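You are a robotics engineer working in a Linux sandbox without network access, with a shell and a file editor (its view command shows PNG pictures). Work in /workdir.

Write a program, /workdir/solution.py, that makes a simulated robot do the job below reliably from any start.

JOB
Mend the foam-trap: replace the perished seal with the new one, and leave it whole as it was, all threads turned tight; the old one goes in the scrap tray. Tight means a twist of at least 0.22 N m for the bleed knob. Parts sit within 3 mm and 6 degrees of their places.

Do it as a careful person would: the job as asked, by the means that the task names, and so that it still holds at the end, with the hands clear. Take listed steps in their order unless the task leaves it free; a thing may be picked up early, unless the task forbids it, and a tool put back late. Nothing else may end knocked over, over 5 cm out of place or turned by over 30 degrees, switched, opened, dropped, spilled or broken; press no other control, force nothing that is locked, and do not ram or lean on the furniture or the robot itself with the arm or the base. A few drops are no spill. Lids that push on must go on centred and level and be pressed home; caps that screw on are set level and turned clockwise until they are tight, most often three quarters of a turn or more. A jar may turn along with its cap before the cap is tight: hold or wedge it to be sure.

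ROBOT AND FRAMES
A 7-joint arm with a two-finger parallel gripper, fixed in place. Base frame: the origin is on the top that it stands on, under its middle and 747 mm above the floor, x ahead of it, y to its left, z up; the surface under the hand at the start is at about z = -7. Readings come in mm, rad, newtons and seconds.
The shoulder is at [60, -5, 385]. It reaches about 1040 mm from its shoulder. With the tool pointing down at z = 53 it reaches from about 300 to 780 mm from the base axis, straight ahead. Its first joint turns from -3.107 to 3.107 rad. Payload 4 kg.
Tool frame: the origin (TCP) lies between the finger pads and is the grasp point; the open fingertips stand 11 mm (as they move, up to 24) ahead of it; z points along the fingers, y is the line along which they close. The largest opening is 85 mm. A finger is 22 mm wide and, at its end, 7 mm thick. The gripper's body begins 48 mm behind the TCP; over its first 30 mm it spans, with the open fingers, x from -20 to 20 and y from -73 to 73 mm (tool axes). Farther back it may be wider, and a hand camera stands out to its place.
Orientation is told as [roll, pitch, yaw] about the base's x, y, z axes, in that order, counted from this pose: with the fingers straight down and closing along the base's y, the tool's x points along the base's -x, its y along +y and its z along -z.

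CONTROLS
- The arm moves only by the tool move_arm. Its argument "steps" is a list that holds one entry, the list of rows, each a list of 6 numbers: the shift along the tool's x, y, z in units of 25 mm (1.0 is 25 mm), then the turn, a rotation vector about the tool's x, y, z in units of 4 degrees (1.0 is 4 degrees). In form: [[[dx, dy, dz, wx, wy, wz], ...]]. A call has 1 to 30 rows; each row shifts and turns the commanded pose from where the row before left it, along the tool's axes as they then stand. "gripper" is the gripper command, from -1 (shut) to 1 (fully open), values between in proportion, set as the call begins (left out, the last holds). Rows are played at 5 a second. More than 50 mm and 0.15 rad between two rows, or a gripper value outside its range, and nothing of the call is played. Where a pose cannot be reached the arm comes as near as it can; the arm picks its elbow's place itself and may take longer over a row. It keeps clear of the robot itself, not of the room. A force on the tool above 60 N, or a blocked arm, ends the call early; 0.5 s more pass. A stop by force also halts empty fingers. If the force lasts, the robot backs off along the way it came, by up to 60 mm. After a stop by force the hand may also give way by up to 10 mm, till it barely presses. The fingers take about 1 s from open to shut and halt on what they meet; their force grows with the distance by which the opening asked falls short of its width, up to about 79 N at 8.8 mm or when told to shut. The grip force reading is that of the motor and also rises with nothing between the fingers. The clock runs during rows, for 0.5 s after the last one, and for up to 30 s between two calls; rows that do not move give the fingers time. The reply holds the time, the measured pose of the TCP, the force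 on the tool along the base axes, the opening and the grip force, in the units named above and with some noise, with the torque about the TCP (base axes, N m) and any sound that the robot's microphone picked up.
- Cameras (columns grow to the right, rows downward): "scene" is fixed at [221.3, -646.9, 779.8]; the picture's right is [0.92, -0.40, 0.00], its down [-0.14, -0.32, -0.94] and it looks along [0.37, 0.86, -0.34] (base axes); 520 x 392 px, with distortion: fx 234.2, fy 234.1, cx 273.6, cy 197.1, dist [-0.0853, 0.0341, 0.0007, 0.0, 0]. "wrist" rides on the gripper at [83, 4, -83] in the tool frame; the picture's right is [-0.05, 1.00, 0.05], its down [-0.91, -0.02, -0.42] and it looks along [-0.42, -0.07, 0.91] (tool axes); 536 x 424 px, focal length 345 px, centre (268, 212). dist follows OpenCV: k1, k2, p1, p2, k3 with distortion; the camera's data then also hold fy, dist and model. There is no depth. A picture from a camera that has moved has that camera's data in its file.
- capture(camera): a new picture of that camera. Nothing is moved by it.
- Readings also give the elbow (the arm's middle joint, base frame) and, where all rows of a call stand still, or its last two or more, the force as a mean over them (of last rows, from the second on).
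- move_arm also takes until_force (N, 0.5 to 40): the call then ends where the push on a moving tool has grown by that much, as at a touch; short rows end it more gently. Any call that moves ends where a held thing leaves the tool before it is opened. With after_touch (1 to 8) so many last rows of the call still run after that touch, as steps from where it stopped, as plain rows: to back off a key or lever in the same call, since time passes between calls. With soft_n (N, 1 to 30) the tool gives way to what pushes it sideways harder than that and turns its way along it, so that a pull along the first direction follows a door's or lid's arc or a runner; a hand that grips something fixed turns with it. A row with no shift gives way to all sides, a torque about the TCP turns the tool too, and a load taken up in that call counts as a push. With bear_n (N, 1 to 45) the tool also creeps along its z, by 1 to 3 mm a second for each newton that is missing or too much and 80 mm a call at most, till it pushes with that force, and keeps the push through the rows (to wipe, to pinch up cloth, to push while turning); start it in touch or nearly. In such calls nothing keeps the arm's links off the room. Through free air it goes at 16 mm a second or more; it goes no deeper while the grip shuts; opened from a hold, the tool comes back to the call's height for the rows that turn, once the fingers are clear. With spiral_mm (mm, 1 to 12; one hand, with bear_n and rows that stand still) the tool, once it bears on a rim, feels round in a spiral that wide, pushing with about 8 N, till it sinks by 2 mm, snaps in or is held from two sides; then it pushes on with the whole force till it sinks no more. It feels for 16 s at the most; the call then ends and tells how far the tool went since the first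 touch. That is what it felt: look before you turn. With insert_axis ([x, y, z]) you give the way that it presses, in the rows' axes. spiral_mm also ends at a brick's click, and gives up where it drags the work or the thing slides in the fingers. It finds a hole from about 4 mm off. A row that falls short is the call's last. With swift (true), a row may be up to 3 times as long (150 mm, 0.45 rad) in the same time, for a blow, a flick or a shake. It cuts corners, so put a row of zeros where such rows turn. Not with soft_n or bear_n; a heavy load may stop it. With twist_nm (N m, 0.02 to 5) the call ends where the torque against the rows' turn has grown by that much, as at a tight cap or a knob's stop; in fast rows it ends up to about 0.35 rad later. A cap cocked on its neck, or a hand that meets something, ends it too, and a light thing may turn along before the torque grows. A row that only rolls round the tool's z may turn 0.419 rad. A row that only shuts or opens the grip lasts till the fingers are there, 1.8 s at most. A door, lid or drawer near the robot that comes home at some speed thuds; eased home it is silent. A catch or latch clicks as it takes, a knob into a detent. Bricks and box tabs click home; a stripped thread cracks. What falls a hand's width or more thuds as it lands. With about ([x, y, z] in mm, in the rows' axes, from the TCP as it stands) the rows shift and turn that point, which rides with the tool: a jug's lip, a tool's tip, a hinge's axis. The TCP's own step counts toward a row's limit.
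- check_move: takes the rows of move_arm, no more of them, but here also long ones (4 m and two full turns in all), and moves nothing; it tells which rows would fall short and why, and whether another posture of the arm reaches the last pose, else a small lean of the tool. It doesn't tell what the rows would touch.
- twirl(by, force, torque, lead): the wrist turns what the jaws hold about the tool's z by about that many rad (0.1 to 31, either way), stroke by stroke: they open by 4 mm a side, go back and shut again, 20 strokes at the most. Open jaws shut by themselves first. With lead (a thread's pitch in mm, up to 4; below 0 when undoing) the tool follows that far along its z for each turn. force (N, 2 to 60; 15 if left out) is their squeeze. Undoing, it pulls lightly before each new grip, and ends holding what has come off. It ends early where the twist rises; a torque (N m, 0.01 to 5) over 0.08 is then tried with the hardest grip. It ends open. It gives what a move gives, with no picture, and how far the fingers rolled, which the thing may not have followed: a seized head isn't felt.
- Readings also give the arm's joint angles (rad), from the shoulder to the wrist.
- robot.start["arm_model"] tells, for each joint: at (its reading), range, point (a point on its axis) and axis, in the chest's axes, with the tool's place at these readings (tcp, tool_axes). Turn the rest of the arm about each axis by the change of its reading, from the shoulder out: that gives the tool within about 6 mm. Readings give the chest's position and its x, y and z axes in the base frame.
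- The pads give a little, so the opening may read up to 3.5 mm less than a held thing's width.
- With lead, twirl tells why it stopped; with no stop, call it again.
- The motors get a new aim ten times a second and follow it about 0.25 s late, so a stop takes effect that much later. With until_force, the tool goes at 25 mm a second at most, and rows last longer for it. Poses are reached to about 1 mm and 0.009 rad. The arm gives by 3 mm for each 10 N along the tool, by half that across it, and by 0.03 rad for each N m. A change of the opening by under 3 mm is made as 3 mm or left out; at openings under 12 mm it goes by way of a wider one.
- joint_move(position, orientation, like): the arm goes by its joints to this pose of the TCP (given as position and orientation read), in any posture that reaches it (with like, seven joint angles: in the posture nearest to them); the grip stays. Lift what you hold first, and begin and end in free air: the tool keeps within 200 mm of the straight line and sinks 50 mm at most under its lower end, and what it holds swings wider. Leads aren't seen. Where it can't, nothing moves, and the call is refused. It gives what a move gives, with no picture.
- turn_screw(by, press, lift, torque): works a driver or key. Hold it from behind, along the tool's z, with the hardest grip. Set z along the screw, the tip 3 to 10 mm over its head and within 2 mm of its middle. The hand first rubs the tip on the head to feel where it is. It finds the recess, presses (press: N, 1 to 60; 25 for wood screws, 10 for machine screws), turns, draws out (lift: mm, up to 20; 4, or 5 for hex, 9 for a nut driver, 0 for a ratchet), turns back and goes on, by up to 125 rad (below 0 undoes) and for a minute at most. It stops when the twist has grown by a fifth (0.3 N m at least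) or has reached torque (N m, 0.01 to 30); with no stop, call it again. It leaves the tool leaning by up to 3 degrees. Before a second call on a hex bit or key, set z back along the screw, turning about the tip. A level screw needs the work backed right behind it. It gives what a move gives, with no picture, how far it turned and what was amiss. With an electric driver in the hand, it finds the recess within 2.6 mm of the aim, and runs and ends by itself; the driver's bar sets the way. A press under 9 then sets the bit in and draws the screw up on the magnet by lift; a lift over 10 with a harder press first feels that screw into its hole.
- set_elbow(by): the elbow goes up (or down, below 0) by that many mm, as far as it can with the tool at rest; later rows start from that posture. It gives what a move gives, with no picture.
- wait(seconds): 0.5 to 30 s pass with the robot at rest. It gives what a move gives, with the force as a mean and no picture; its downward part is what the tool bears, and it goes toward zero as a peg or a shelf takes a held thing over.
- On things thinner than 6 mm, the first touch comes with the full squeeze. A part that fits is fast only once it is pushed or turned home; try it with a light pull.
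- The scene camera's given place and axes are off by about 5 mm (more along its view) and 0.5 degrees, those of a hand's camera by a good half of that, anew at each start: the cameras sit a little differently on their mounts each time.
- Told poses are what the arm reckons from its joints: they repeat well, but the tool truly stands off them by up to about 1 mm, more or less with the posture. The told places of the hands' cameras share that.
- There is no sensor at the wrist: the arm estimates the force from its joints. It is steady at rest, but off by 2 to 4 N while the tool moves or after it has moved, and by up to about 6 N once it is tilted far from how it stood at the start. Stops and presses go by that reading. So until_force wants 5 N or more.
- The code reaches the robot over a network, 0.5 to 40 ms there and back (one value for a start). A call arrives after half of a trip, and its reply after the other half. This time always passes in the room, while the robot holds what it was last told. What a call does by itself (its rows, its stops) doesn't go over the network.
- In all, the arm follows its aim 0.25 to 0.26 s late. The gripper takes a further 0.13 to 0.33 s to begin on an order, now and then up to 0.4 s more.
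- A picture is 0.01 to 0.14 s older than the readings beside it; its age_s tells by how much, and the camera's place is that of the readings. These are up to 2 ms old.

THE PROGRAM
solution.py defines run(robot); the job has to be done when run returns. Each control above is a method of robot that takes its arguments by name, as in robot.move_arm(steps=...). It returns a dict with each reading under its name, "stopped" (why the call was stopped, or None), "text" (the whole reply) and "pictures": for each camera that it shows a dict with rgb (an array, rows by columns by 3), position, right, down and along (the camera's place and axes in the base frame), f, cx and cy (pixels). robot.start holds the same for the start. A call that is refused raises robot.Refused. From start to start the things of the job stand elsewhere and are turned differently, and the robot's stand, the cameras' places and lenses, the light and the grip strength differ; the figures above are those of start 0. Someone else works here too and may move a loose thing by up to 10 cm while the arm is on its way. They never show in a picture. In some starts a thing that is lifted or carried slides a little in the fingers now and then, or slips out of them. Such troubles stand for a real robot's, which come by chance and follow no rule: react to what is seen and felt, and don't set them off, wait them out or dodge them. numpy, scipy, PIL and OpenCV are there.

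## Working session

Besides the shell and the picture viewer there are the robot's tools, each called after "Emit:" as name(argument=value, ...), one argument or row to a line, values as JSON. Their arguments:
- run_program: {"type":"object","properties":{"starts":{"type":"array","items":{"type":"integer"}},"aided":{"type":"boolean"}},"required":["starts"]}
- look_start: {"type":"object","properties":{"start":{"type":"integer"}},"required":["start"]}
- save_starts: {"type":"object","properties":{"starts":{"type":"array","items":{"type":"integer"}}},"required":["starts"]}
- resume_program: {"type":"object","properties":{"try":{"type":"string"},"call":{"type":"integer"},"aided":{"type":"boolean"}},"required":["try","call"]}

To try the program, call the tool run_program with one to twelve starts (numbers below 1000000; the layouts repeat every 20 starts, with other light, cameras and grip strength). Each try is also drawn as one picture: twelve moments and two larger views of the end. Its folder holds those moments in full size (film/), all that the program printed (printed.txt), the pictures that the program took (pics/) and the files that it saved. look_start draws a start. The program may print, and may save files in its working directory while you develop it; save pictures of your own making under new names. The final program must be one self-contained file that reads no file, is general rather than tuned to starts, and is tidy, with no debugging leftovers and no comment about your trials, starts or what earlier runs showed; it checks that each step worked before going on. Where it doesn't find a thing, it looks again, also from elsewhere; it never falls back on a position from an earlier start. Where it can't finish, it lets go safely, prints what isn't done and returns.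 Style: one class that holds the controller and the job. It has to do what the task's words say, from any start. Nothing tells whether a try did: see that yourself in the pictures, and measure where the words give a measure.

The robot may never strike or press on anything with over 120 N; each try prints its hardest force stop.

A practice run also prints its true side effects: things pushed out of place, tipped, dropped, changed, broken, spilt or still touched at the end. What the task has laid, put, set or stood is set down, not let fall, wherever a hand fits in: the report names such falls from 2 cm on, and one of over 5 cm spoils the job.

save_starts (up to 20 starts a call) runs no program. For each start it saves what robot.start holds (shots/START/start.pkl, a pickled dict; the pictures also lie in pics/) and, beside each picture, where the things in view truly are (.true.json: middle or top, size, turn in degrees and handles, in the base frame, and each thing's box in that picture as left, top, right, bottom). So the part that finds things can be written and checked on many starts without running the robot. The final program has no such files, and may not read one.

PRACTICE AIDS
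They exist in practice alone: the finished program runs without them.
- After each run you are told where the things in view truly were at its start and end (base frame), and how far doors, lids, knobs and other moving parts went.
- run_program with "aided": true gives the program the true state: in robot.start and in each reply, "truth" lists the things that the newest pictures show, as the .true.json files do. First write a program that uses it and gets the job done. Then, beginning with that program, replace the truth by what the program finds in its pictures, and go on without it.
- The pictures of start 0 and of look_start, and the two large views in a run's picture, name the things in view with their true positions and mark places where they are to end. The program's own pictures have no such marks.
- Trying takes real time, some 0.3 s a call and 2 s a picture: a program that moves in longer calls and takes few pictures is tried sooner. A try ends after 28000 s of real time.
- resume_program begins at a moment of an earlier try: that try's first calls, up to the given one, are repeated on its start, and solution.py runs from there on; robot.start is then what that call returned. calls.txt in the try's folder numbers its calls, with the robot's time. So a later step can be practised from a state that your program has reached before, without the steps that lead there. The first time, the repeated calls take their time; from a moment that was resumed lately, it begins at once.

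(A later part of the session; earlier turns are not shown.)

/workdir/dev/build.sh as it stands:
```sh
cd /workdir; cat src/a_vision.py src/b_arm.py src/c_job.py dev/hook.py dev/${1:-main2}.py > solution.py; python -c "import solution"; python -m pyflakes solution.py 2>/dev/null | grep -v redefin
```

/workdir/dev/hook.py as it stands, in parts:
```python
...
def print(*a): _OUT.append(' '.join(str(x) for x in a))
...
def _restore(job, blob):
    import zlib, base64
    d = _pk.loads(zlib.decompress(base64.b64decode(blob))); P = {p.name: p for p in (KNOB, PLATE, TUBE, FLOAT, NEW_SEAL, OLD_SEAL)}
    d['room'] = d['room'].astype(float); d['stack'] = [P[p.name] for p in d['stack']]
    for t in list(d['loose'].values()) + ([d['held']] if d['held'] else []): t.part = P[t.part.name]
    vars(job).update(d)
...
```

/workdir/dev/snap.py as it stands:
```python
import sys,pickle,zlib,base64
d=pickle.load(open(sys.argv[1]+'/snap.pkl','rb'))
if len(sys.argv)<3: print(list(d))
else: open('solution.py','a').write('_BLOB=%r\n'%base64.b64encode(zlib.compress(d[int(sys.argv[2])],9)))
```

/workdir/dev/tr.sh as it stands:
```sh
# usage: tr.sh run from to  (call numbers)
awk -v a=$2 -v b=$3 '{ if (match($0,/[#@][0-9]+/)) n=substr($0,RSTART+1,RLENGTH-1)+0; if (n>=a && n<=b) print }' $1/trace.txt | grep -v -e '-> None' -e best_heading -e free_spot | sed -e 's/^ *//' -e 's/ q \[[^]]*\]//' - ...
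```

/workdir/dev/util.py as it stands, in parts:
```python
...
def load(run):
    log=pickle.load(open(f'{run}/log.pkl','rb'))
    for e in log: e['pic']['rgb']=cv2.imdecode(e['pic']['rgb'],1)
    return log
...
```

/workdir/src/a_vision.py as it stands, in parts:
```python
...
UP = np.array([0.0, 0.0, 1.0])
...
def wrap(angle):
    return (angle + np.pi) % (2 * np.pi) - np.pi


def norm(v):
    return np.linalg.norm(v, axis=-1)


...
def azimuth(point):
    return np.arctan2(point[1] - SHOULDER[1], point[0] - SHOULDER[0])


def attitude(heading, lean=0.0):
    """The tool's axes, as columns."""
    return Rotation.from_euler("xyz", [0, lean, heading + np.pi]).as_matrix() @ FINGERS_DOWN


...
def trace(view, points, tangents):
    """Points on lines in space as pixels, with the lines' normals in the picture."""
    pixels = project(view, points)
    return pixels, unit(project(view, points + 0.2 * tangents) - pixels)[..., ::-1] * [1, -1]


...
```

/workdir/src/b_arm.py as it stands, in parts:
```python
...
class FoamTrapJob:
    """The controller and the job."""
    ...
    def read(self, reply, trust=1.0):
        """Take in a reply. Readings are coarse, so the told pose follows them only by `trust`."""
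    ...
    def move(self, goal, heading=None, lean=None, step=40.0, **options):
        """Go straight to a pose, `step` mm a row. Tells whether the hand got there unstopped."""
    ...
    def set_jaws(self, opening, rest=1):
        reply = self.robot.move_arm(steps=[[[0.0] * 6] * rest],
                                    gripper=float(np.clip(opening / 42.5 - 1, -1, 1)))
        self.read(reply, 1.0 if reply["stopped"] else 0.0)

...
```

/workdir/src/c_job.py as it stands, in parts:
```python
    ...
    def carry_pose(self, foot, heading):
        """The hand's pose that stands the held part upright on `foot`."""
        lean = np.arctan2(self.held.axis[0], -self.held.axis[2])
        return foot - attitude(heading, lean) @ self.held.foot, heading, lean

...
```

```bash
cd /workdir && cat > dev/qs.py <<'E'
import re,sys,numpy as np
np.set_printoptions(precision=2,suppress=True,linewidth=200)
for n,p,q in re.findall(r'#(\d+) \w+ [\d.]+ (\[.*?\]).* q (\[.*?\])',open(sys.argv[1]+'/trace.txt').read()):
    n=int(n)
    if int(sys.argv[2])<=n<=int(sys.argv[3]):
        p=eval(p); q=eval(q); az=np.arctan2(p[1],p[0]-60); lat=421*np.sin(q[1])*np.sin(q[0]-az); z=385+421*np.cos(q[1])
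        print(n,'r%.0f a%.2f z%.0f lat%.0f ez%.0f'%(np.hypot(p[1],p[0]-60),az,p[2],lat,z),*['%.2f'%x for x in q])
E
python dev/qs.py runs/015_start28 1 26; python dev/qs.py runs/015_start28 88 110; head -c 700 runs/015_start28/calls.txt
```

```text
1 r400 a-1.41 z420 lat-5 ez795 -1.46 0.23 -0.06 1.55 0.01 1.36 -0.01
2 r418 a-1.22 z360 lat-25 ez802 -1.67 0.14 -0.16 2.00 -0.56 0.80 1.35
4 r418 a-1.50 z361 lat13 ez802 -1.27 0.13 -0.07 2.00 0.59 0.81 -1.37
6 r340 a-1.34 z289 lat9 ez796 -1.24 0.22 0.12 2.02 -0.04 0.89 -2.26
8 r340 a-1.34 z219 lat15 ez779 -1.25 0.36 0.13 2.13 -0.07 0.66 -2.22
10 r340 a-1.34 z219 lat103 ez755 -0.81 0.50 0.19 2.06 0.49 0.84 -2.34
12 r341 a-1.34 z220 lat-35 ez776 -1.57 0.38 -0.29 2.12 0.17 0.66 -0.98
14 r340 a-1.34 z219 lat-98 ez761 -1.89 0.47 -0.72 2.11 0.47 0.72 0.32
16 r340 a-1.35 z220 lat-301 ez647 -2.50 0.90 -1.22 2.04 0.47 0.83 1.35
18 r340 a-1.34 z219 lat-191 ez710 -2.14 0.69 -1.18 2.10 0.82 0.93 1.45
20 r340 a-1.34 z289 lat-97 ez779 -2.06 0.36 -0.92 2.00 0.35 0.95 0.42
22 r340 a-1.34 z289 lat-97 ez779 -2.06 0.36 -0.92 2.00 0.35 0.95 0.42
23 r339 a-1.35 z200 lat-77 ez760 -1.77 0.47 -0.54 2.14 0.41 0.64 -0.41
24 r340 a-1.35 z192 lat-77 ez757 -1.75 0.49 -0.53 2.14 0.42 0.61 -0.42
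25 r339 a-1.35 z232 lat-72 ez773 -1.81 0.40 -0.59 2.10 0.33 0.73 -0.33
26 r339 a-1.35 z232 lat-72 ez773 -1.81 0.40 -0.59 2.10 0.33 0.73 -0.33
88 r443 a-0.99 z150 lat-55 ez708 -1.19 0.70 -0.30 1.84 0.31 0.65 -0.28
90 r443 a-0.99 z150 lat-55 ez708 -1.19 0.70 -0.30 1.84 0.31 0.65 -0.28
91 r443 a-0.99 z233 lat-52 ez744 -1.23 0.55 -0.35 1.77 0.24 0.87 -0.21
92 r341 a-1.38 z232 lat-276 ez663 -2.44 0.85 -1.13 1.93 0.34 0.96 1.64
93 r341 a-1.38 z100 lat-298 ez585 -2.31 1.08 -0.89 1.99 0.56 0.68 1.61
94 r341 a-1.38 z100 lat-298 ez585 -2.31 1.08 -0.89 1.99 0.56 0.68 1.61
95 r341 a-1.38 z236 lat-274 ez665 -2.44 0.84 -1.14 1.93 0.34 0.97 1.64
96 r367 a-1.41 z227 lat-272 ez658 -2.42 0.87 -1.09 1.87 0.34 0.95 1.61
97 r501 a-1.52 z65 lat-264 ez545 -2.27 1.18 -0.78 1.64 0.41 0.60 1.40
99 r501 a-1.52 z41 lat-266 ez527 -2.26 1.23 -0.76 1.63 0.43 0.57 1.42
100 r501 a-1.52 z30 lat-266 ez519 -2.25 1.25 -0.75 1.63 0.44 0.55 1.42
101 r501 a-1.52 z30 lat-266 ez519 -2.25 1.25 -0.75 1.63 0.44 0.55 1.42
102 r501 a-1.52 z86 lat-262 ez560 -2.28 1.14 -0.80 1.65 0.39 0.63 1.40
104 r501 a-1.52 z87 lat-263 ez560 -2.28 1.14 -0.80 1.65 0.39 0.63 1.40
105 r501 a-1.52 z233 lat-241 ez646 -2.34 0.90 -0.94 1.59 0.25 0.91 1.38
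106 r341 a-1.34 z233 lat333 ez605 -0.15 1.02 1.49 1.99 -0.60 1.11 -1.29
107 r340 a-1.34 z84 lat352 ez517 -0.26 1.25 1.17 2.05 -0.92 0.85 -1.25
108 r341 a-1.34 z84 lat352 ez517 -0.26 1.25 1.17 2.05 -0.92 0.85 -1.25
109 r340 a-1.34 z228 lat333 ez604 -0.15 1.02 1.47 2.00 -0.60 1.10 -1.29
110 r367 a-1.35 z225 lat329 ez615 -0.15 0.99 1.43 2.01 -0.61 0.96 -1.13
1 5.7 s joint_move
2 8.6 s move_arm
3 8.6 s capture
4 12.4 s move_arm
5 12.4 s capture
6 16.4 s move_arm
7 16.4 s capture
8 17.5 s move_arm
9 17.5 s capture
10 20.1 s move_arm
11 20.1 s capture
12 23.0 s move_arm
13 23.0 s capture
14 26.4 s move_arm
15 26.4 s capture
16 29.2 s move_arm
17 29.3 s capture
18 31.9 s move_arm
19 31.9 s capture
20 35.1 s move_arm
21 35.1 s capture
22 36.8 s move_arm
23 38.7 s move_arm
24 41.5 s move_arm
25 42.4 s move_arm
26 43.7 s move_arm
27 44.8 s move_arm
28 49.9 s move_arm
29 49.9 s capture
30 54.3 s move_arm
31 54.3 s capture
32 58.6 s move_arm
33 58.6 s capture
34 62.3 s move_arm
35 67.4 s move_arm
36 69.0 s move_arm
37 69.0 s capture
38 70.1 s move_arm
39
```

View /workdir/dev/m_scene0.png

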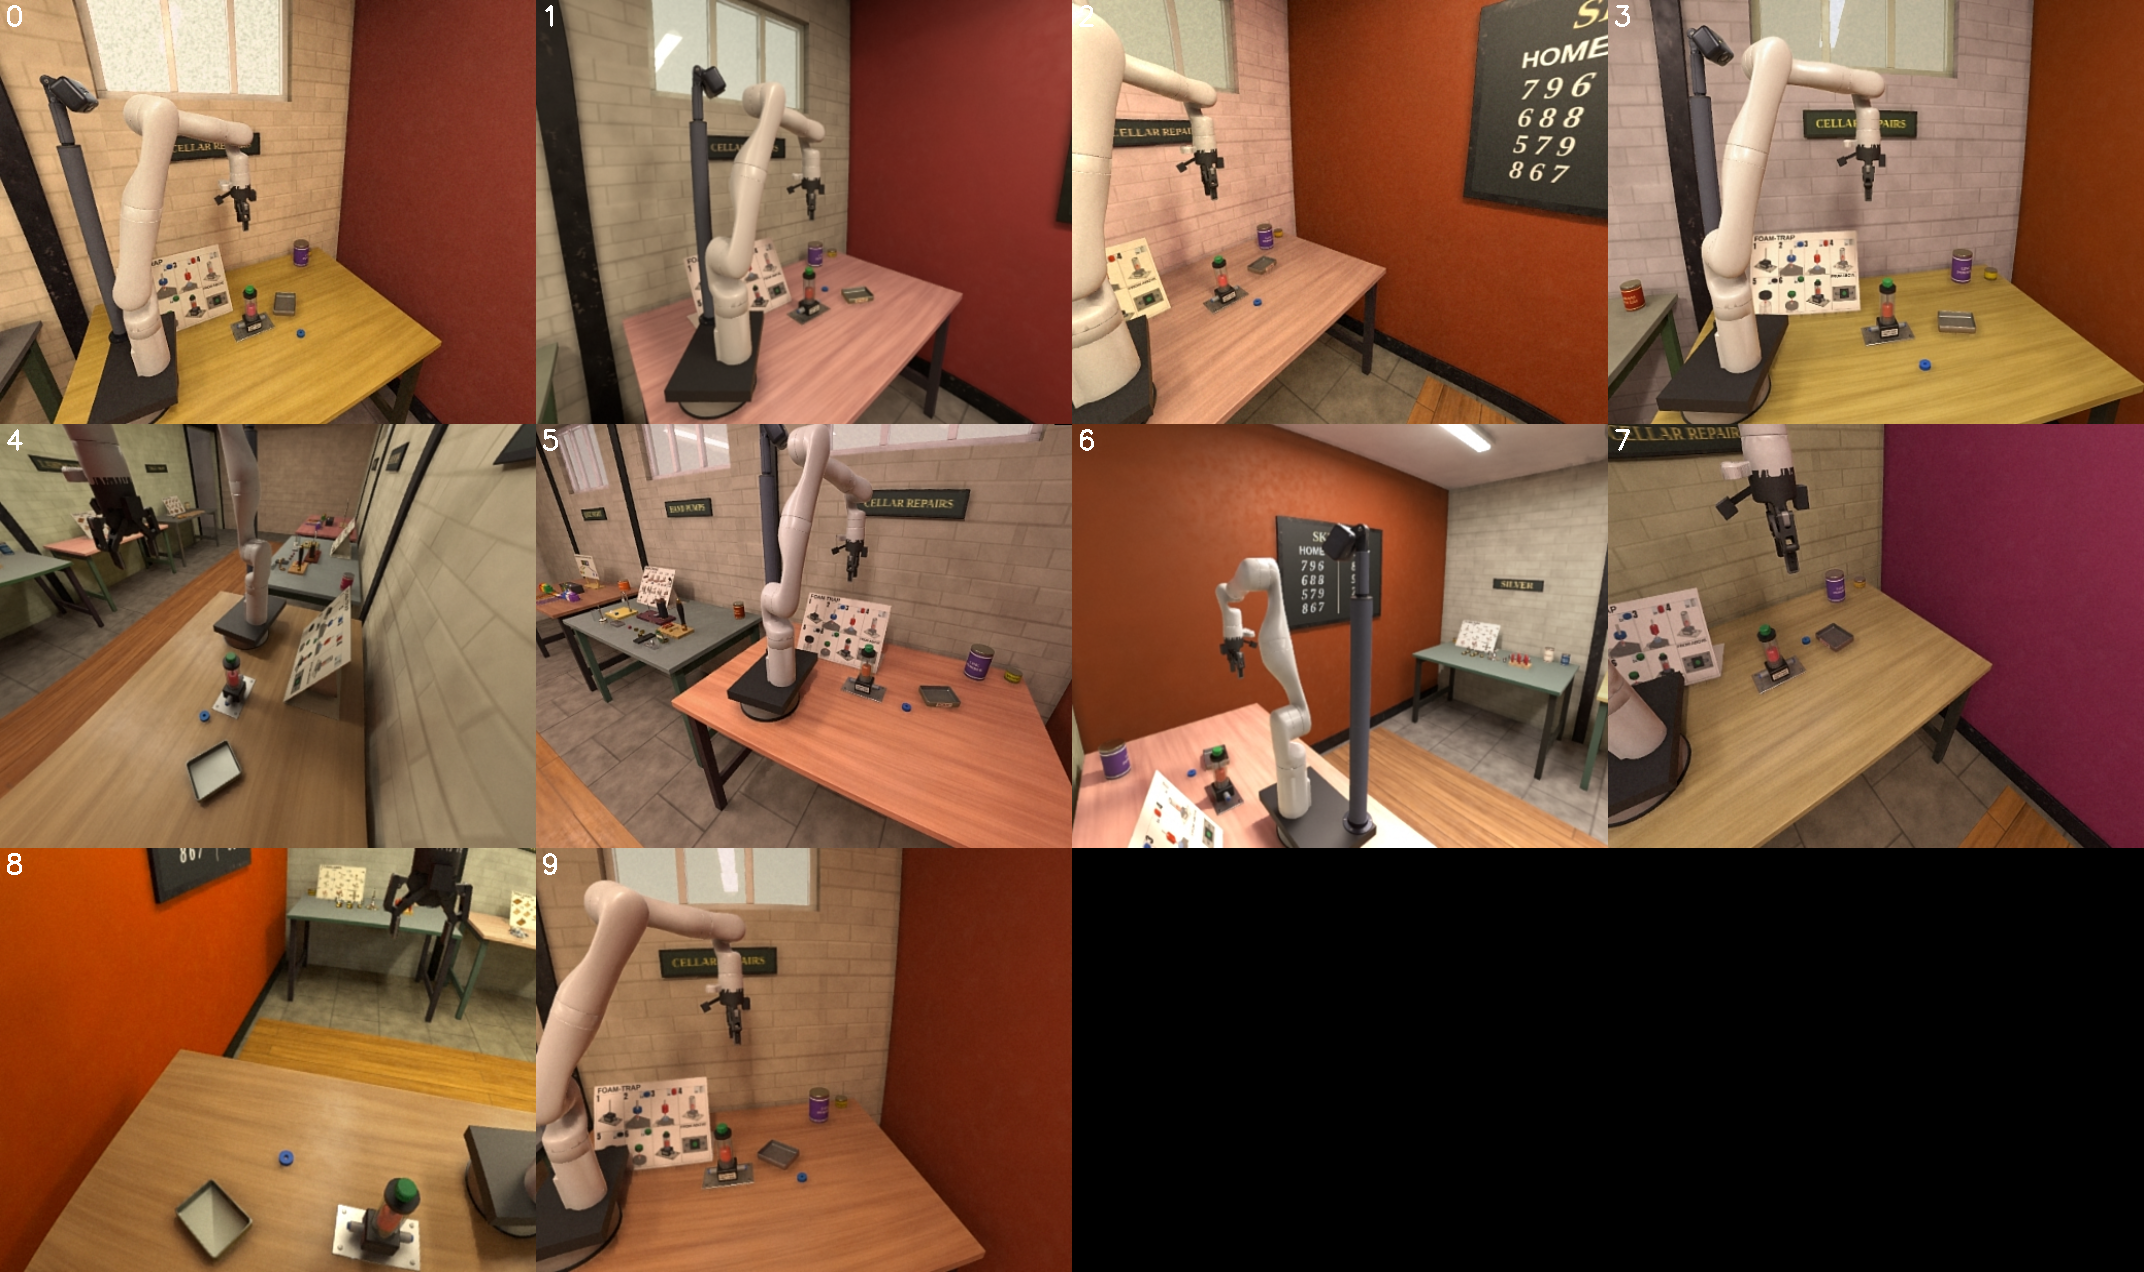

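View /workdir/dev/m_scene1.png

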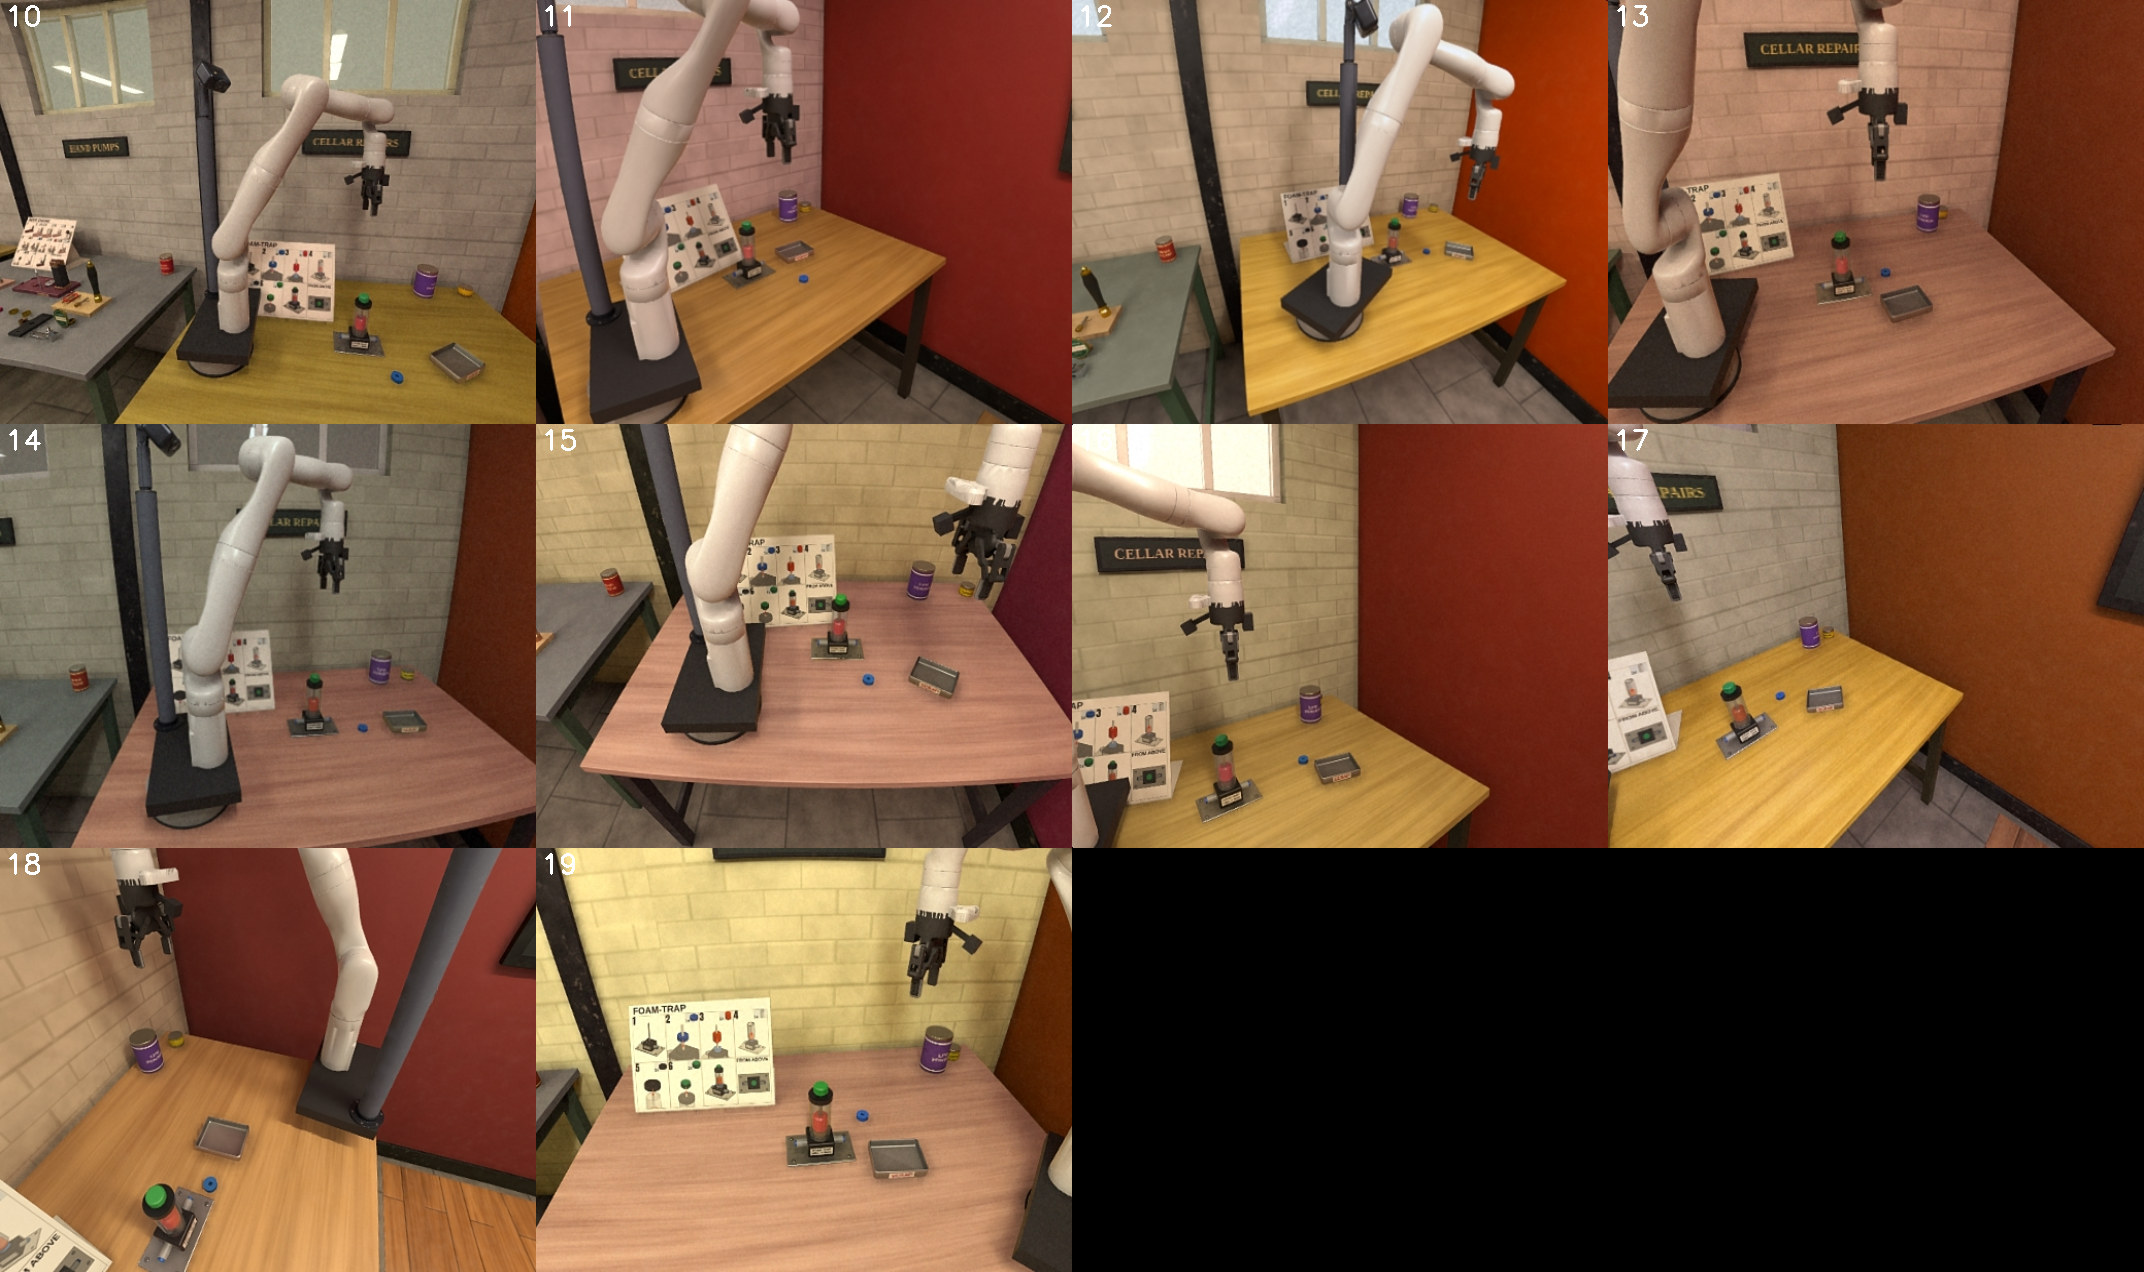

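```bash
cd /workdir && cat dev/t4.py; python - <<'E'
import pickle,numpy as np
for s in range(20):
    d=pickle.load(open(f'shots/{s}/start.pkl','rb')); p=d['pictures']['scene']
    print(s,np.round(p['position']),np.round(p['along'],2))
E
```

```text
import sys; sys.path.insert(0,'/workdir')
from util import *
import solution as S
ims=[]
class R: pass
for run in sorted(glob.glob('runs/%s_*'%sys.argv[1])):
    log=load(run); es=[e for e in log if not e['ctx'] or e['ctx'][-1].startswith('survey')][:3]; views=[view_of(e) for e in es]
    r=R(); r.start=pickle.load(open('shots/0/start.pkl','rb')); r.Refused=Exception
    S._SPY=S._Spy(r); j=S.FoamTrapJob(r); j.trap=es[0]['trap']; j.sweep=lambda m:[views]; j.survey()
    cells=grid(j.trap,MAP_REACH,CELL); bare,seen=bare_votes(views,cells,j.wood)
    rgb=(sum(sample(v.rgb*v.open[...,None],project(v,cells)) for v in views)/np.maximum(seen,1e-3)[...,None])[...,::-1].astype(np.uint8).copy()
    rgb[j.room==0,0]=255
    out=[]
    for p in (S.KNOB,S.PLATE,S.TUBE,S.FLOAT):
        h0=j.best_heading(p,j.trap+p.seat*UP); j.stack.remove(p)
        f=j.free_spot(); h=j.best_heading(p,f); j.loose[p.name]=Record(part=p,foot=f,axis=UP)
        c=((f-j.trap)[1::-1]+MAP_REACH)/CELL; cv2.circle(rgb,tuple(c.astype(int)),int(p.radius/CELL),(0,0,255),-1)
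        out.append('%.1f>r%.0f d%.0f %.1f'%(h0-azimuth(j.trap),apart(f,SHOULDER),apart(f,j.trap),h-azimuth(f)))
    h=j.best_heading(S.OLD_SEAL,j.tray.middle)
    print(run,out,'tray side %.1f strain %.2f'%(h-azimuth(j.tray.middle),S.strain(S.grip_pose(S.OLD_SEAL,j.tray.middle+200*UP,h),h,LEAN)))
    ims.append(rgb)
sheet(ims,5)
0 [ 221. -647.  780.] [ 0.37  0.86 -0.34]
1 [ 220. -646.  624.] [ 0.04  0.98 -0.17]
2 [ 222. -648.  618.] [ 0.65  0.7  -0.29]
3 [ 400. -646.  624.] [ 0.02  0.97 -0.24]
4 [ 399. -648.  625.] [-0.37  0.68 -0.64]
5 [ 399. -647.  617.] [-0.33  0.83 -0.45]
6 [398. 647. 787.] [-0.63 -0.75 -0.2 ]
7 [ 401. -498.  619.] [ 0.37  0.7  -0.62]
8 [ 397. -500.  624.] [-0.78 -0.15 -0.61]
9 [ 401. -647.  619.] [ 0.37  0.88 -0.32]
10 [ 220. -647.  621.] [-0.05  0.97 -0.26]
11 [  52. -647.  619.] [ 0.46  0.82 -0.33]
12 [ 398. -497.  622.] [-0.54  0.74 -0.4 ]
13 [ 400. -497.  618.] [ 0.08  0.91 -0.42]
14 [  51. -647.  624.] [ 0.23  0.93 -0.28]
15 [ 220. -497.  619.] [ 0.04  0.77 -0.63]
16 [ 401. -647.  626.] [ 0.39  0.9  -0.21]
17 [ 402. -498.  617.] [ 0.58  0.65 -0.49]
18 [ 51. 648. 619.] [ 0.32 -0.69 -0.65]
19 [222. 648. 624.] [ 0.54 -0.65 -0.54]
```

```bash
cd /workdir && cat > dev/ik.py <<'E'
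import pickle,numpy as np
from scipy.spatial.transform import Rotation as R
M=pickle.load(open('/workdir/shots/0/start.pkl','rb'))['arm_model']
Q0=np.array(M['at']); P=np.array(M['point'])+[0,0,385]; A=np.array(M['axis']); A/=np.linalg.norm(A,axis=1)[:,None]
T0=np.array(M['tcp'])+[0,0,385]; R0=np.array(M['tool_axes']).T; LIM=np.array(M['range'])
K=[np.array([[0,-a[2],a[1]],[a[2],0,-a[0]],[-a[1],a[0],0]]) for a in A]; K2=[k@k for k in K]; I=np.eye(3)
def fk(q):
    Rm=I; t=np.zeros(3); ps=[]; ax=[]
    for i in range(7):
        ps.append(Rm@P[i]+t); ax.append(Rm@A[i]); d=q[i]-Q0[i]
        r=I+np.sin(d)*K[i]+(1-np.cos(d))*K2[i]
        t=t+Rm@(P[i]-r@P[i]); Rm=Rm@r
    return Rm@T0+t,Rm@R0,np.array(ps),np.array(ax)
def jac(q):
    p,Rm,ps,ax=fk(q); return p,Rm,np.vstack([np.cross(ax,p-ps).T/1000,ax.T])
def ik(q,pos,axes,W=np.ones(7),it=4):
    q=q.copy()
    for _ in range(it):
        p,Rm,J=jac(q); e=np.r_[(pos-p)/1000,R.from_matrix(axes@Rm.T).as_rotvec()]
        w=W.copy()
        for _ in range(3):
            dq=w*(J.T@np.linalg.solve((J*w)@J.T+1e-5*np.eye(6),e))
            bad=((q+dq<LIM[:,0])|(q+dq>LIM[:,1]))&(w>0)
            if not bad.any(): break
            w[bad]=0
        q=np.clip(q+dq/max(1,np.abs(dq).max()/0.3),LIM[:,0],LIM[:,1])
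        if np.abs(e).max()<0.02: break
    return q
E
cat > dev/t9.py <<'E'
from util import *
from ik import *
import re
errs=[]
for f in sorted(glob.glob('runs/01[35]*/trace.txt')):
    rows=[(int(n),k,np.array(eval(q))) for n,k,q in re.findall(r'#(\d+) (\w+) [\d.]+ \[.*?\].* q (\[.*?\])',open(f).read())]
    for (n0,_,a),(n1,k,b) in zip(rows,rows[1:]):
        if k!='move_arm' or np.abs(a-b).max()<0.5 or n1>120: continue
        (p0,R0_,*_),(p1,R1,*_)=fk(a),fk(b)
        h0,h1=[np.arctan2(r[1,0],r[0,0]) for r in (R0_,R1)]; l0,l1=[np.arcsin(r[2,0]) for r in (R0_,R1)]
        h0=azimuth(p0)+wrap(h0-azimuth(p0)); h1=azimuth(p1)+wrap(h1-azimuth(p1))
        q=a
        for s in np.linspace(0,1,30)[1:]: q=ik(q,p0+s*(p1-p0),attitude(h0+s*(h1-h0),l0+s*(l1-l0)))
        errs.append(np.abs(q-b).max())
        if 'start28' in f: print(n1,b,q-b)
print(np.percentile(errs,[10,50,75,90,100]))
E
cd /workdir && PYTHONPATH=dev python dev/t9.py
```

```text
Traceback (most recent call last):
  File "/workdir/dev/t9.py", line 1, in <module>
    from util import *
  File "/workdir/dev/util.py", line 2, in <module>
    from a_vision import *
  File "/workdir/src/a_vision.py", line 9, in <module>
    import cv2
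ModuleNotFoundError: No module named 'cv2'
```

```bash
cd /workdir && python dev/t9.py
```

```text
2 [-1.67  0.14 -0.16  2.   -0.56  0.8   1.35] [-0.03  0.   -0.04 -0.    0.01 -0.   -0.01]
4 [-1.27  0.13 -0.07  2.    0.59  0.81 -1.37] [-0.05  0.   -0.05 -0.    0.01  0.   -0.01]
6 [-1.24  0.22  0.12  2.02 -0.04  0.89 -2.26] [-0.05  0.   -0.05 -0.    0.01  0.   -0.01]
10 [-0.81  0.5   0.19  2.06  0.49  0.84 -2.34] [-0.  0. -0. -0. -0.  0.  0.]
12 [-1.57  0.38 -0.29  2.12  0.17  0.66 -0.98] [ 0.01 -0.    0.01 -0.   -0.01  0.    0.  ]
14 [-1.89  0.47 -0.72  2.11  0.47  0.72  0.32] [-0.01  0.   -0.01 -0.    0.    0.    0.  ]
16 [-2.5   0.9  -1.22  2.04  0.47  0.83  1.35] [-0. -0.  0.  0. -0. -0.  0.]
20 [-2.06  0.36 -0.92  2.    0.35  0.95  0.42] [-0.    0.   -0.01 -0.    0.    0.   -0.  ]
23 [-1.77  0.47 -0.54  2.14  0.41  0.64 -0.41] [-0.  0. -0. -0.  0.  0. -0.]
28 [-2.04  0.47 -1.1   1.67 -0.06  1.36  1.81] [-0.01  0.   -0.01  0.    0.01 -0.   -0.01]
30 [-1.71  0.16 -0.4   1.85  0.11  0.65 -0.09] [-0.12  0.01 -0.15 -0.    0.07  0.01 -0.06]
32 [-1.44  0.26 -0.01  1.7   0.42  1.47 -2.22] [-0.02 -0.   -0.03  0.    0.01 -0.   -0.01]
35 [-1.5   0.1  -0.15  1.78  0.01  1.27 -0.01] [ 0.02 -0.    0.02  0.   -0.   -0.    0.  ]
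36 [-1.47  0.34 -0.15  2.11  0.07  0.7  -0.07] [ 0.01 -0.    0.01  0.   -0.   -0.    0.  ]
41 [-1.88  0.51 -0.7   2.13  0.52  0.68  1.48] [ 2.25  0.35 -1.98  0.38 -0.22  0.79  1.57]
42 [-1.45  0.41 -0.12  2.15  0.08  0.59 -0.08] [-0.01  0.   -0.01 -0.    0.01  0.   -0.02]
45 [-1.9   0.51 -0.73  2.13  0.55  0.69  1.44] [ 2.24  0.35 -2.03  0.36 -0.33  0.82  1.61]
46 [-1.49  0.41 -0.16  2.15  0.11  0.59 -0.12] [-0.01  0.   -0.01 -0.    0.01  0.   -0.01]
49 [-1.77  0.4  -0.48  2.09  0.28  0.72  0.18] [ 1.14  0.98 -2.26  0.43  0.05  1.26  2.85]
50 [-1.11  0.38  0.41  2.11 -0.24  0.69 -2.71] [ 0.01  0.    0.01  0.   -0.    0.    0.  ]
52 [-1.7   0.42 -0.28  2.07  0.18  0.68 -0.43] [-0.01  0.   -0.01  0.    0.    0.   -0.  ]
53 [-2.23  0.69 -1.06  2.05  0.8   0.88  1.83] [ 0.01 -0.01  0.02 -0.   -0.02 -0.01  0.02]
54 [-1.8   0.85 -0.07  1.92  0.13  0.38 -0.32] [-0.01  0.   -0.01 -0.    0.02  0.   -0.02]
69 [-1.36  0.96 -0.2   1.63  0.31  0.58 -0.26] [-0.01  0.   -0.    0.   -0.01 -0.    0.01]
78 [-1.56  0.36 -0.26  2.11  0.15  0.69 -0.15] [-0.03  0.   -0.03 -0.    0.01  0.   -0.01]
81 [-1.63  0.23 -0.33  1.99  0.09  0.94 -0.1 ] [ 0.   -0.    0.01  0.   -0.01 -0.    0.01]
92 [-2.44  0.85 -1.13  1.93  0.34  0.96  1.64] [ 0.01 -0.01  0.02 -0.   -0.02 -0.    0.02]
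106 [-0.15  1.02  1.49  1.99 -0.6   1.11 -1.29] [ 0.01  0.04  0.05  0.   -0.04  0.03  0.05]
111 [-1.93  1.18 -0.61  1.36  0.27  0.45  0.88] [ 0.   -0.    0.    0.   -0.   -0.01  0.  ]
120 [-0.87  1.31  1.06  1.54 -0.76  0.81 -1.13] [ 0.    0.01  0.01 -0.   -0.01  0.01  0.01]
[0.   0.01 0.03 0.34 3.78]
```

```bash
cd /workdir && for r in runs/013* runs/015*; do echo -n "${r:5} "; grep -B1 '@ HELD' $r/trace.txt | grep -o -e ' w [0-9.]* [0-9.]*' | head -7 | tr -d '\n'; echo; done; grep -n 'fit (bleed' runs/015_start28/trace.txt; sh dev/tr.sh runs/015_start28 205 222 | cut -c1-150; sh dev/tr.sh runs/015_start22 255 260 | cut -c1-150
```

```text
013_start21  w 32.0 43.2 w 55.8 25.7 w 50.7 34.3 w 35.5 25.8 w 32.8 23.8 w 33.1 25.1 w 33.1 24.8
013_start22  w 32.0 86.1 w 55.7 40.6 w 50.4 44.9 w 35.6 43.9
013_start25  w 31.6 63.0 w 56.2 50.0 w 50.7 61.9 w 35.1 49.1 w 32.0 39.2 w 32.0 35.3 w 35.1 49.1
015_start22  w 32.0 86.1 w 55.7 39.9 w 50.4 44.2 w 35.6 44.8 w 32.4 32.7 w 31.5 28.9 w 36.1 45.0
015_start24  w 32.0 74.7 w 55.6 42.8 w 50.4 42.8 w 36.0 43.9 w 32.0 32.8 w 32.4 37.4 w 36.0 49.2
015_start26  w 31.6 90.4 w 56.0 58.2 w 50.7 53.6 w 35.6 52.7 w 31.9 45.3 w 31.9 44.7 w 31.9 46.3
015_start28  w 31.6 72.7 w 55.6 43.4 w 50.9 55.1 w 35.5 55.5 w 32.4 44.5 w 31.9 38.3 w 35.5 54.1
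432:      @218 fit (bleed knob) -> None  TRUE [ 132. -331.  178.] tilt 0
#205 552.4 [-19.2,-423.8,24.9] F [0.4,1.1,0.9] w 31.6 53.4 
@ HELD {part=bleed knob foot=[-0.18 -0. 27.42] axis=[ 0. -0. -1.]} lean 0.0 base [ -19.12 -423.68 -2.52] TRUE [ -19. -423. -2.] tilt 0
#206 553.3 [-18.6,-423.5,55.7] F [0.0,-0.7,-2.8] w 31.6 53.8 
@206 route (-1.35,0.00) -> (([ 76.09 -366.01 210.95],-1.50,0.00),([ 95.02 -354.48 222.06],-1.45,0.00),([ 107.65 -346.8 226.13],-1.42,0.00),([ 132.9 -3
#207 555.5 [76.2,-367.1,209.8] F [-0.3,-0.1,-0.3] w 31.6 53.5 
#208 556.4 [95.6,-354.4,221.1] F [-1.2,0.7,-1.6] w 31.6 53.8 
#209 557.1 [107.5,-346.8,226.3] F [0.2,-0.1,-1.7] w 31.6 53.0 
#210 557.8 [132.7,-332.3,224.2] F [-0.9,0.0,-0.6] w 31.6 53.3 
@211 fit_part (bleed knob) -> {foot=[ 132.65 -331.65 197.16] axis=[ 0. -0.01 1. ] match=0.53} TRUE [ 133. -332. 197.] tilt 0
@211 fit_part (bleed knob) -> {foot=[ 132.86 -331.59 198.07] axis=[ 0.01 -0.03 1. ] match=0.83} TRUE [ 133. -332. 197.] tilt 0
@ HELD {part=bleed knob foot=[-0.6 -0. 26.13] axis=[ 0.03 -0. -1. ]} lean 1.7 base [ 132.56 -331.66 198.07] TRUE [ 133. -332. 197.] tilt 0
@211 inspect_grip () -> False 
#212 559.2 [133.2,-331.6,211.7] F [-1.3,1.5,0.1] w 31.6 54.2 
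#213 560.7 [132.6,-331.0,204.3] F [-1.3,1.9,6.2] w 31.6 53.8 
#214 562.1 [132.6,-331.0,204.3] F [-0.4,0.8,0.2] w 31.6 54.0 STOP row 4
@214 slide_down (179.50) -> True 
#215 563.4 [132.6,-331.0,204.3] F [-0.2,0.9,-0.8] w 54.4 0.1 
#216 564.5 [132.8,-331.3,244.2] F [-0.2,0.1,-0.4] w 54.4 0.2 
@217 fit_part (bleed knob) -> {foot=[ 132.74 -331.51 177.44] match=0.59} TRUE [ 132. -331. 178.] tilt 0
#218 565.3 [132.8,-331.4,244.3] F [-0.3,0.2,-0.3] w 54.4 0.0 
@219 likeliest (bleed knob,0.00) -> ([ 132.86 -331.27 177.35],0.41) TRUE [ 132. -331. 178.] tilt 0
@219 fit_part (bleed knob) -> {foot=[ 132.82 -331.46 177.63] match=0.64} TRUE [ 132. -331. 178.] tilt 0
@219 spot_on_rod (bleed knob) -> 7.78 TRUE [ 132. -331. 178.] tilt 0
#220 567.2 [133.0,-331.4,206.0] F [1.7,1.1,0.3] w 54.4 0.1 
#221 twirl 635.8 [132.5,-330.7,203.2] F [1.2,1.2,-0.5] w 47.2 0.0 EX {'fingers rolled': 16.581,'strokes': 6}
@222 likeliest (bleed knob,0.00) -> ([ 132.86 -331.27 174.35],0.37) TRUE [ 132. -331. 174.] tilt 0
@222 fit_part (bleed knob) -> {foot=[ 132.78 -331.09 174.76] match=0.64} TRUE [ 132. -331. 174.] tilt 0
@222 spot_on_rod (bleed knob) -> 4.91 TRUE [ 132. -331. 174.] tilt 0
#255 605.9 [398.2,291.4,217.0] F [1.0,3.1,0.6] w 31.5 43.8 
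@256 fit_part (bleed knob) -> {foot=[398.32 291.63 188.9 ] axis=[ 0. -0. 1.] match=0.54} TRUE [398. 292. 189.] tilt 0
@256 fit_part (bleed knob) -> {foot=[396.82 290.37 186.9 ] axis=[0.02 0.01 1. ] match=0.79} TRUE [398. 292. 189.] tilt 0
@ HELD {part=bleed knob foot=[-1.66 -0. 30.1 ] axis=[ 0.02 0. -1. ]} lean 1.0 base [396.84 290.35 186.9 ] TRUE [398. 292. 189.] tilt 0
@256 inspect_grip () -> True 
#257 607.0 [399.3,292.1,207.9] F [1.2,1.5,0.8] w 31.5 44.4 
#258 608.8 [399.7,292.0,202.4] F [0.0,2.0,3.3] w 31.5 44.4 STOP row 5
@258 slide_down (179.50) -> True 
#259 610.1 [399.7,292.0,202.4] F [0.2,2.2,2.9] w 54.5 0.3 EX {'heard': 'thud'}
#260 611.2 [399.8,291.3,242.9] F [0.5,3.1,-1.0] w 54.5 0.0 
```

```bash
cd /workdir && python dev/snap.py runs/015_start28 && cat > dev/exp1.py <<'E'
def _main(job):
    keep={k:v for k,v in vars(job).items() if k in('aim','aim_axes','position','axes','opening','heading','lean')}
    _restore(job,_BLOB); vars(job).update(keep)
    job.held.axis=UP@job.axes
    def pull(tag):
        z=job.position[2]; f=job.force[2]
        ok=job.move(job.aim+7*UP,step=1.5,until_force=10); z1=job.position[2]; f1=job.force[2]
        if ok: job.move(job.aim-12*UP,step=2,until_force=9)
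        print(tag,'z %.1f F %.1f -> free %s z %.1f F %.1f -> %.1f %.1f'%(z,f,ok,z1,f1,job.position[2],job.force[2]))
    pull('none')
    for press,a in ((0,0.5),(0,1.2),(1,0.5),(1,1.2)):
        h=job.heading; foot=job.aim+job.aim_axes@job.held.foot
        job.move(*job.carry_pose(foot-press*UP,h-a)); pull('press %s turn %s'%(press,a))
        if job.heading-azimuth(job.aim)<-1.5:
            job.set_jaws(45); job.move(job.aim,azimuth(job.aim)+1.0); job.set_jaws(25.5)
FoamTrapJob.grips=lambda s,p:True
E
sh dev/build.sh exp1; python dev/snap.py runs/015_start28 206
```

```text
[33, 47, 48, 60, 66, 75, 81, 89, 95, 103, 109, 118, 126, 138, 146, 157, 165, 177, 185, 198, 206, 231]
```

Emit:
resume_program(
  try="015_start28",
  call=214,
  aided=true,
)

```text
start 28: the program ran to its end; ended at 588 s after 13 calls; force stops 0; side effects: fob knob is still touched; picture: runs/016_start28/film.png
truly, at the start (base frame, mm): seal middle [-10.0, -534.0, 4.0], turned 32.0 degrees; float middle [132.0, -331.0, 89.0], turned -94.0 degrees; sight tube middle [132.0, -331.0, 103.0], turned -94.0 degrees; top plate middle [132.0, -331.0, 161.0], turned -94.0 degrees; bleed knob middle [132.0, -331.0, 181.0], turned -94.0 degrees; scrap tray top [156.0, -657.0, 2.0], turned -123.0 degrees
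truly, at the end (base frame, mm): seal middle [133.0, -331.0, 62.0], turned 28.0 degrees; float middle [133.0, -331.0, 89.0], turned -95.0 degrees; sight tube middle [133.0, -331.0, 103.0], turned -95.0 degrees; top plate middle [133.0, -332.0, 161.0], turned -94.0 degrees; bleed knob middle [132.0, -331.0, 188.0], turned -23.0 degrees; perished seal middle [158.0, -657.0, 8.0], turned 50.0 degrees; scrap tray top [156.0, -658.0, 2.0], turned -123.0 degrees; scrap tray middle [156.0, -658.0, 11.0], turned -123.0 degrees
none z 204.5 F -2.8 -> free True z 211.2 F -2.6 -> 204.4 1.1
press 0 turn 0.5 z 204.3 F 0.9 -> free False z 204.3 F 0.5 -> 204.3 0.5
press 0 turn 1.2 z 204.1 F 0.0 -> free False z 204.1 F -0.3 -> 204.1 -0.3
press 1 turn 0.5 z 204.4 F 2.1 -> free False z 204.4 F -0.4 -> 204.4 -0.4
press 1 turn 1.2 z 204.0 F 1.8 -> free False z 204.0 F 0.2 -> 204.0 0.2
END real 29 s, pics 0 trap [ 132.86 -331.27   -2.15] [-1.69  3.88 -2.47] [-1.22  1.85 -0.09]
```

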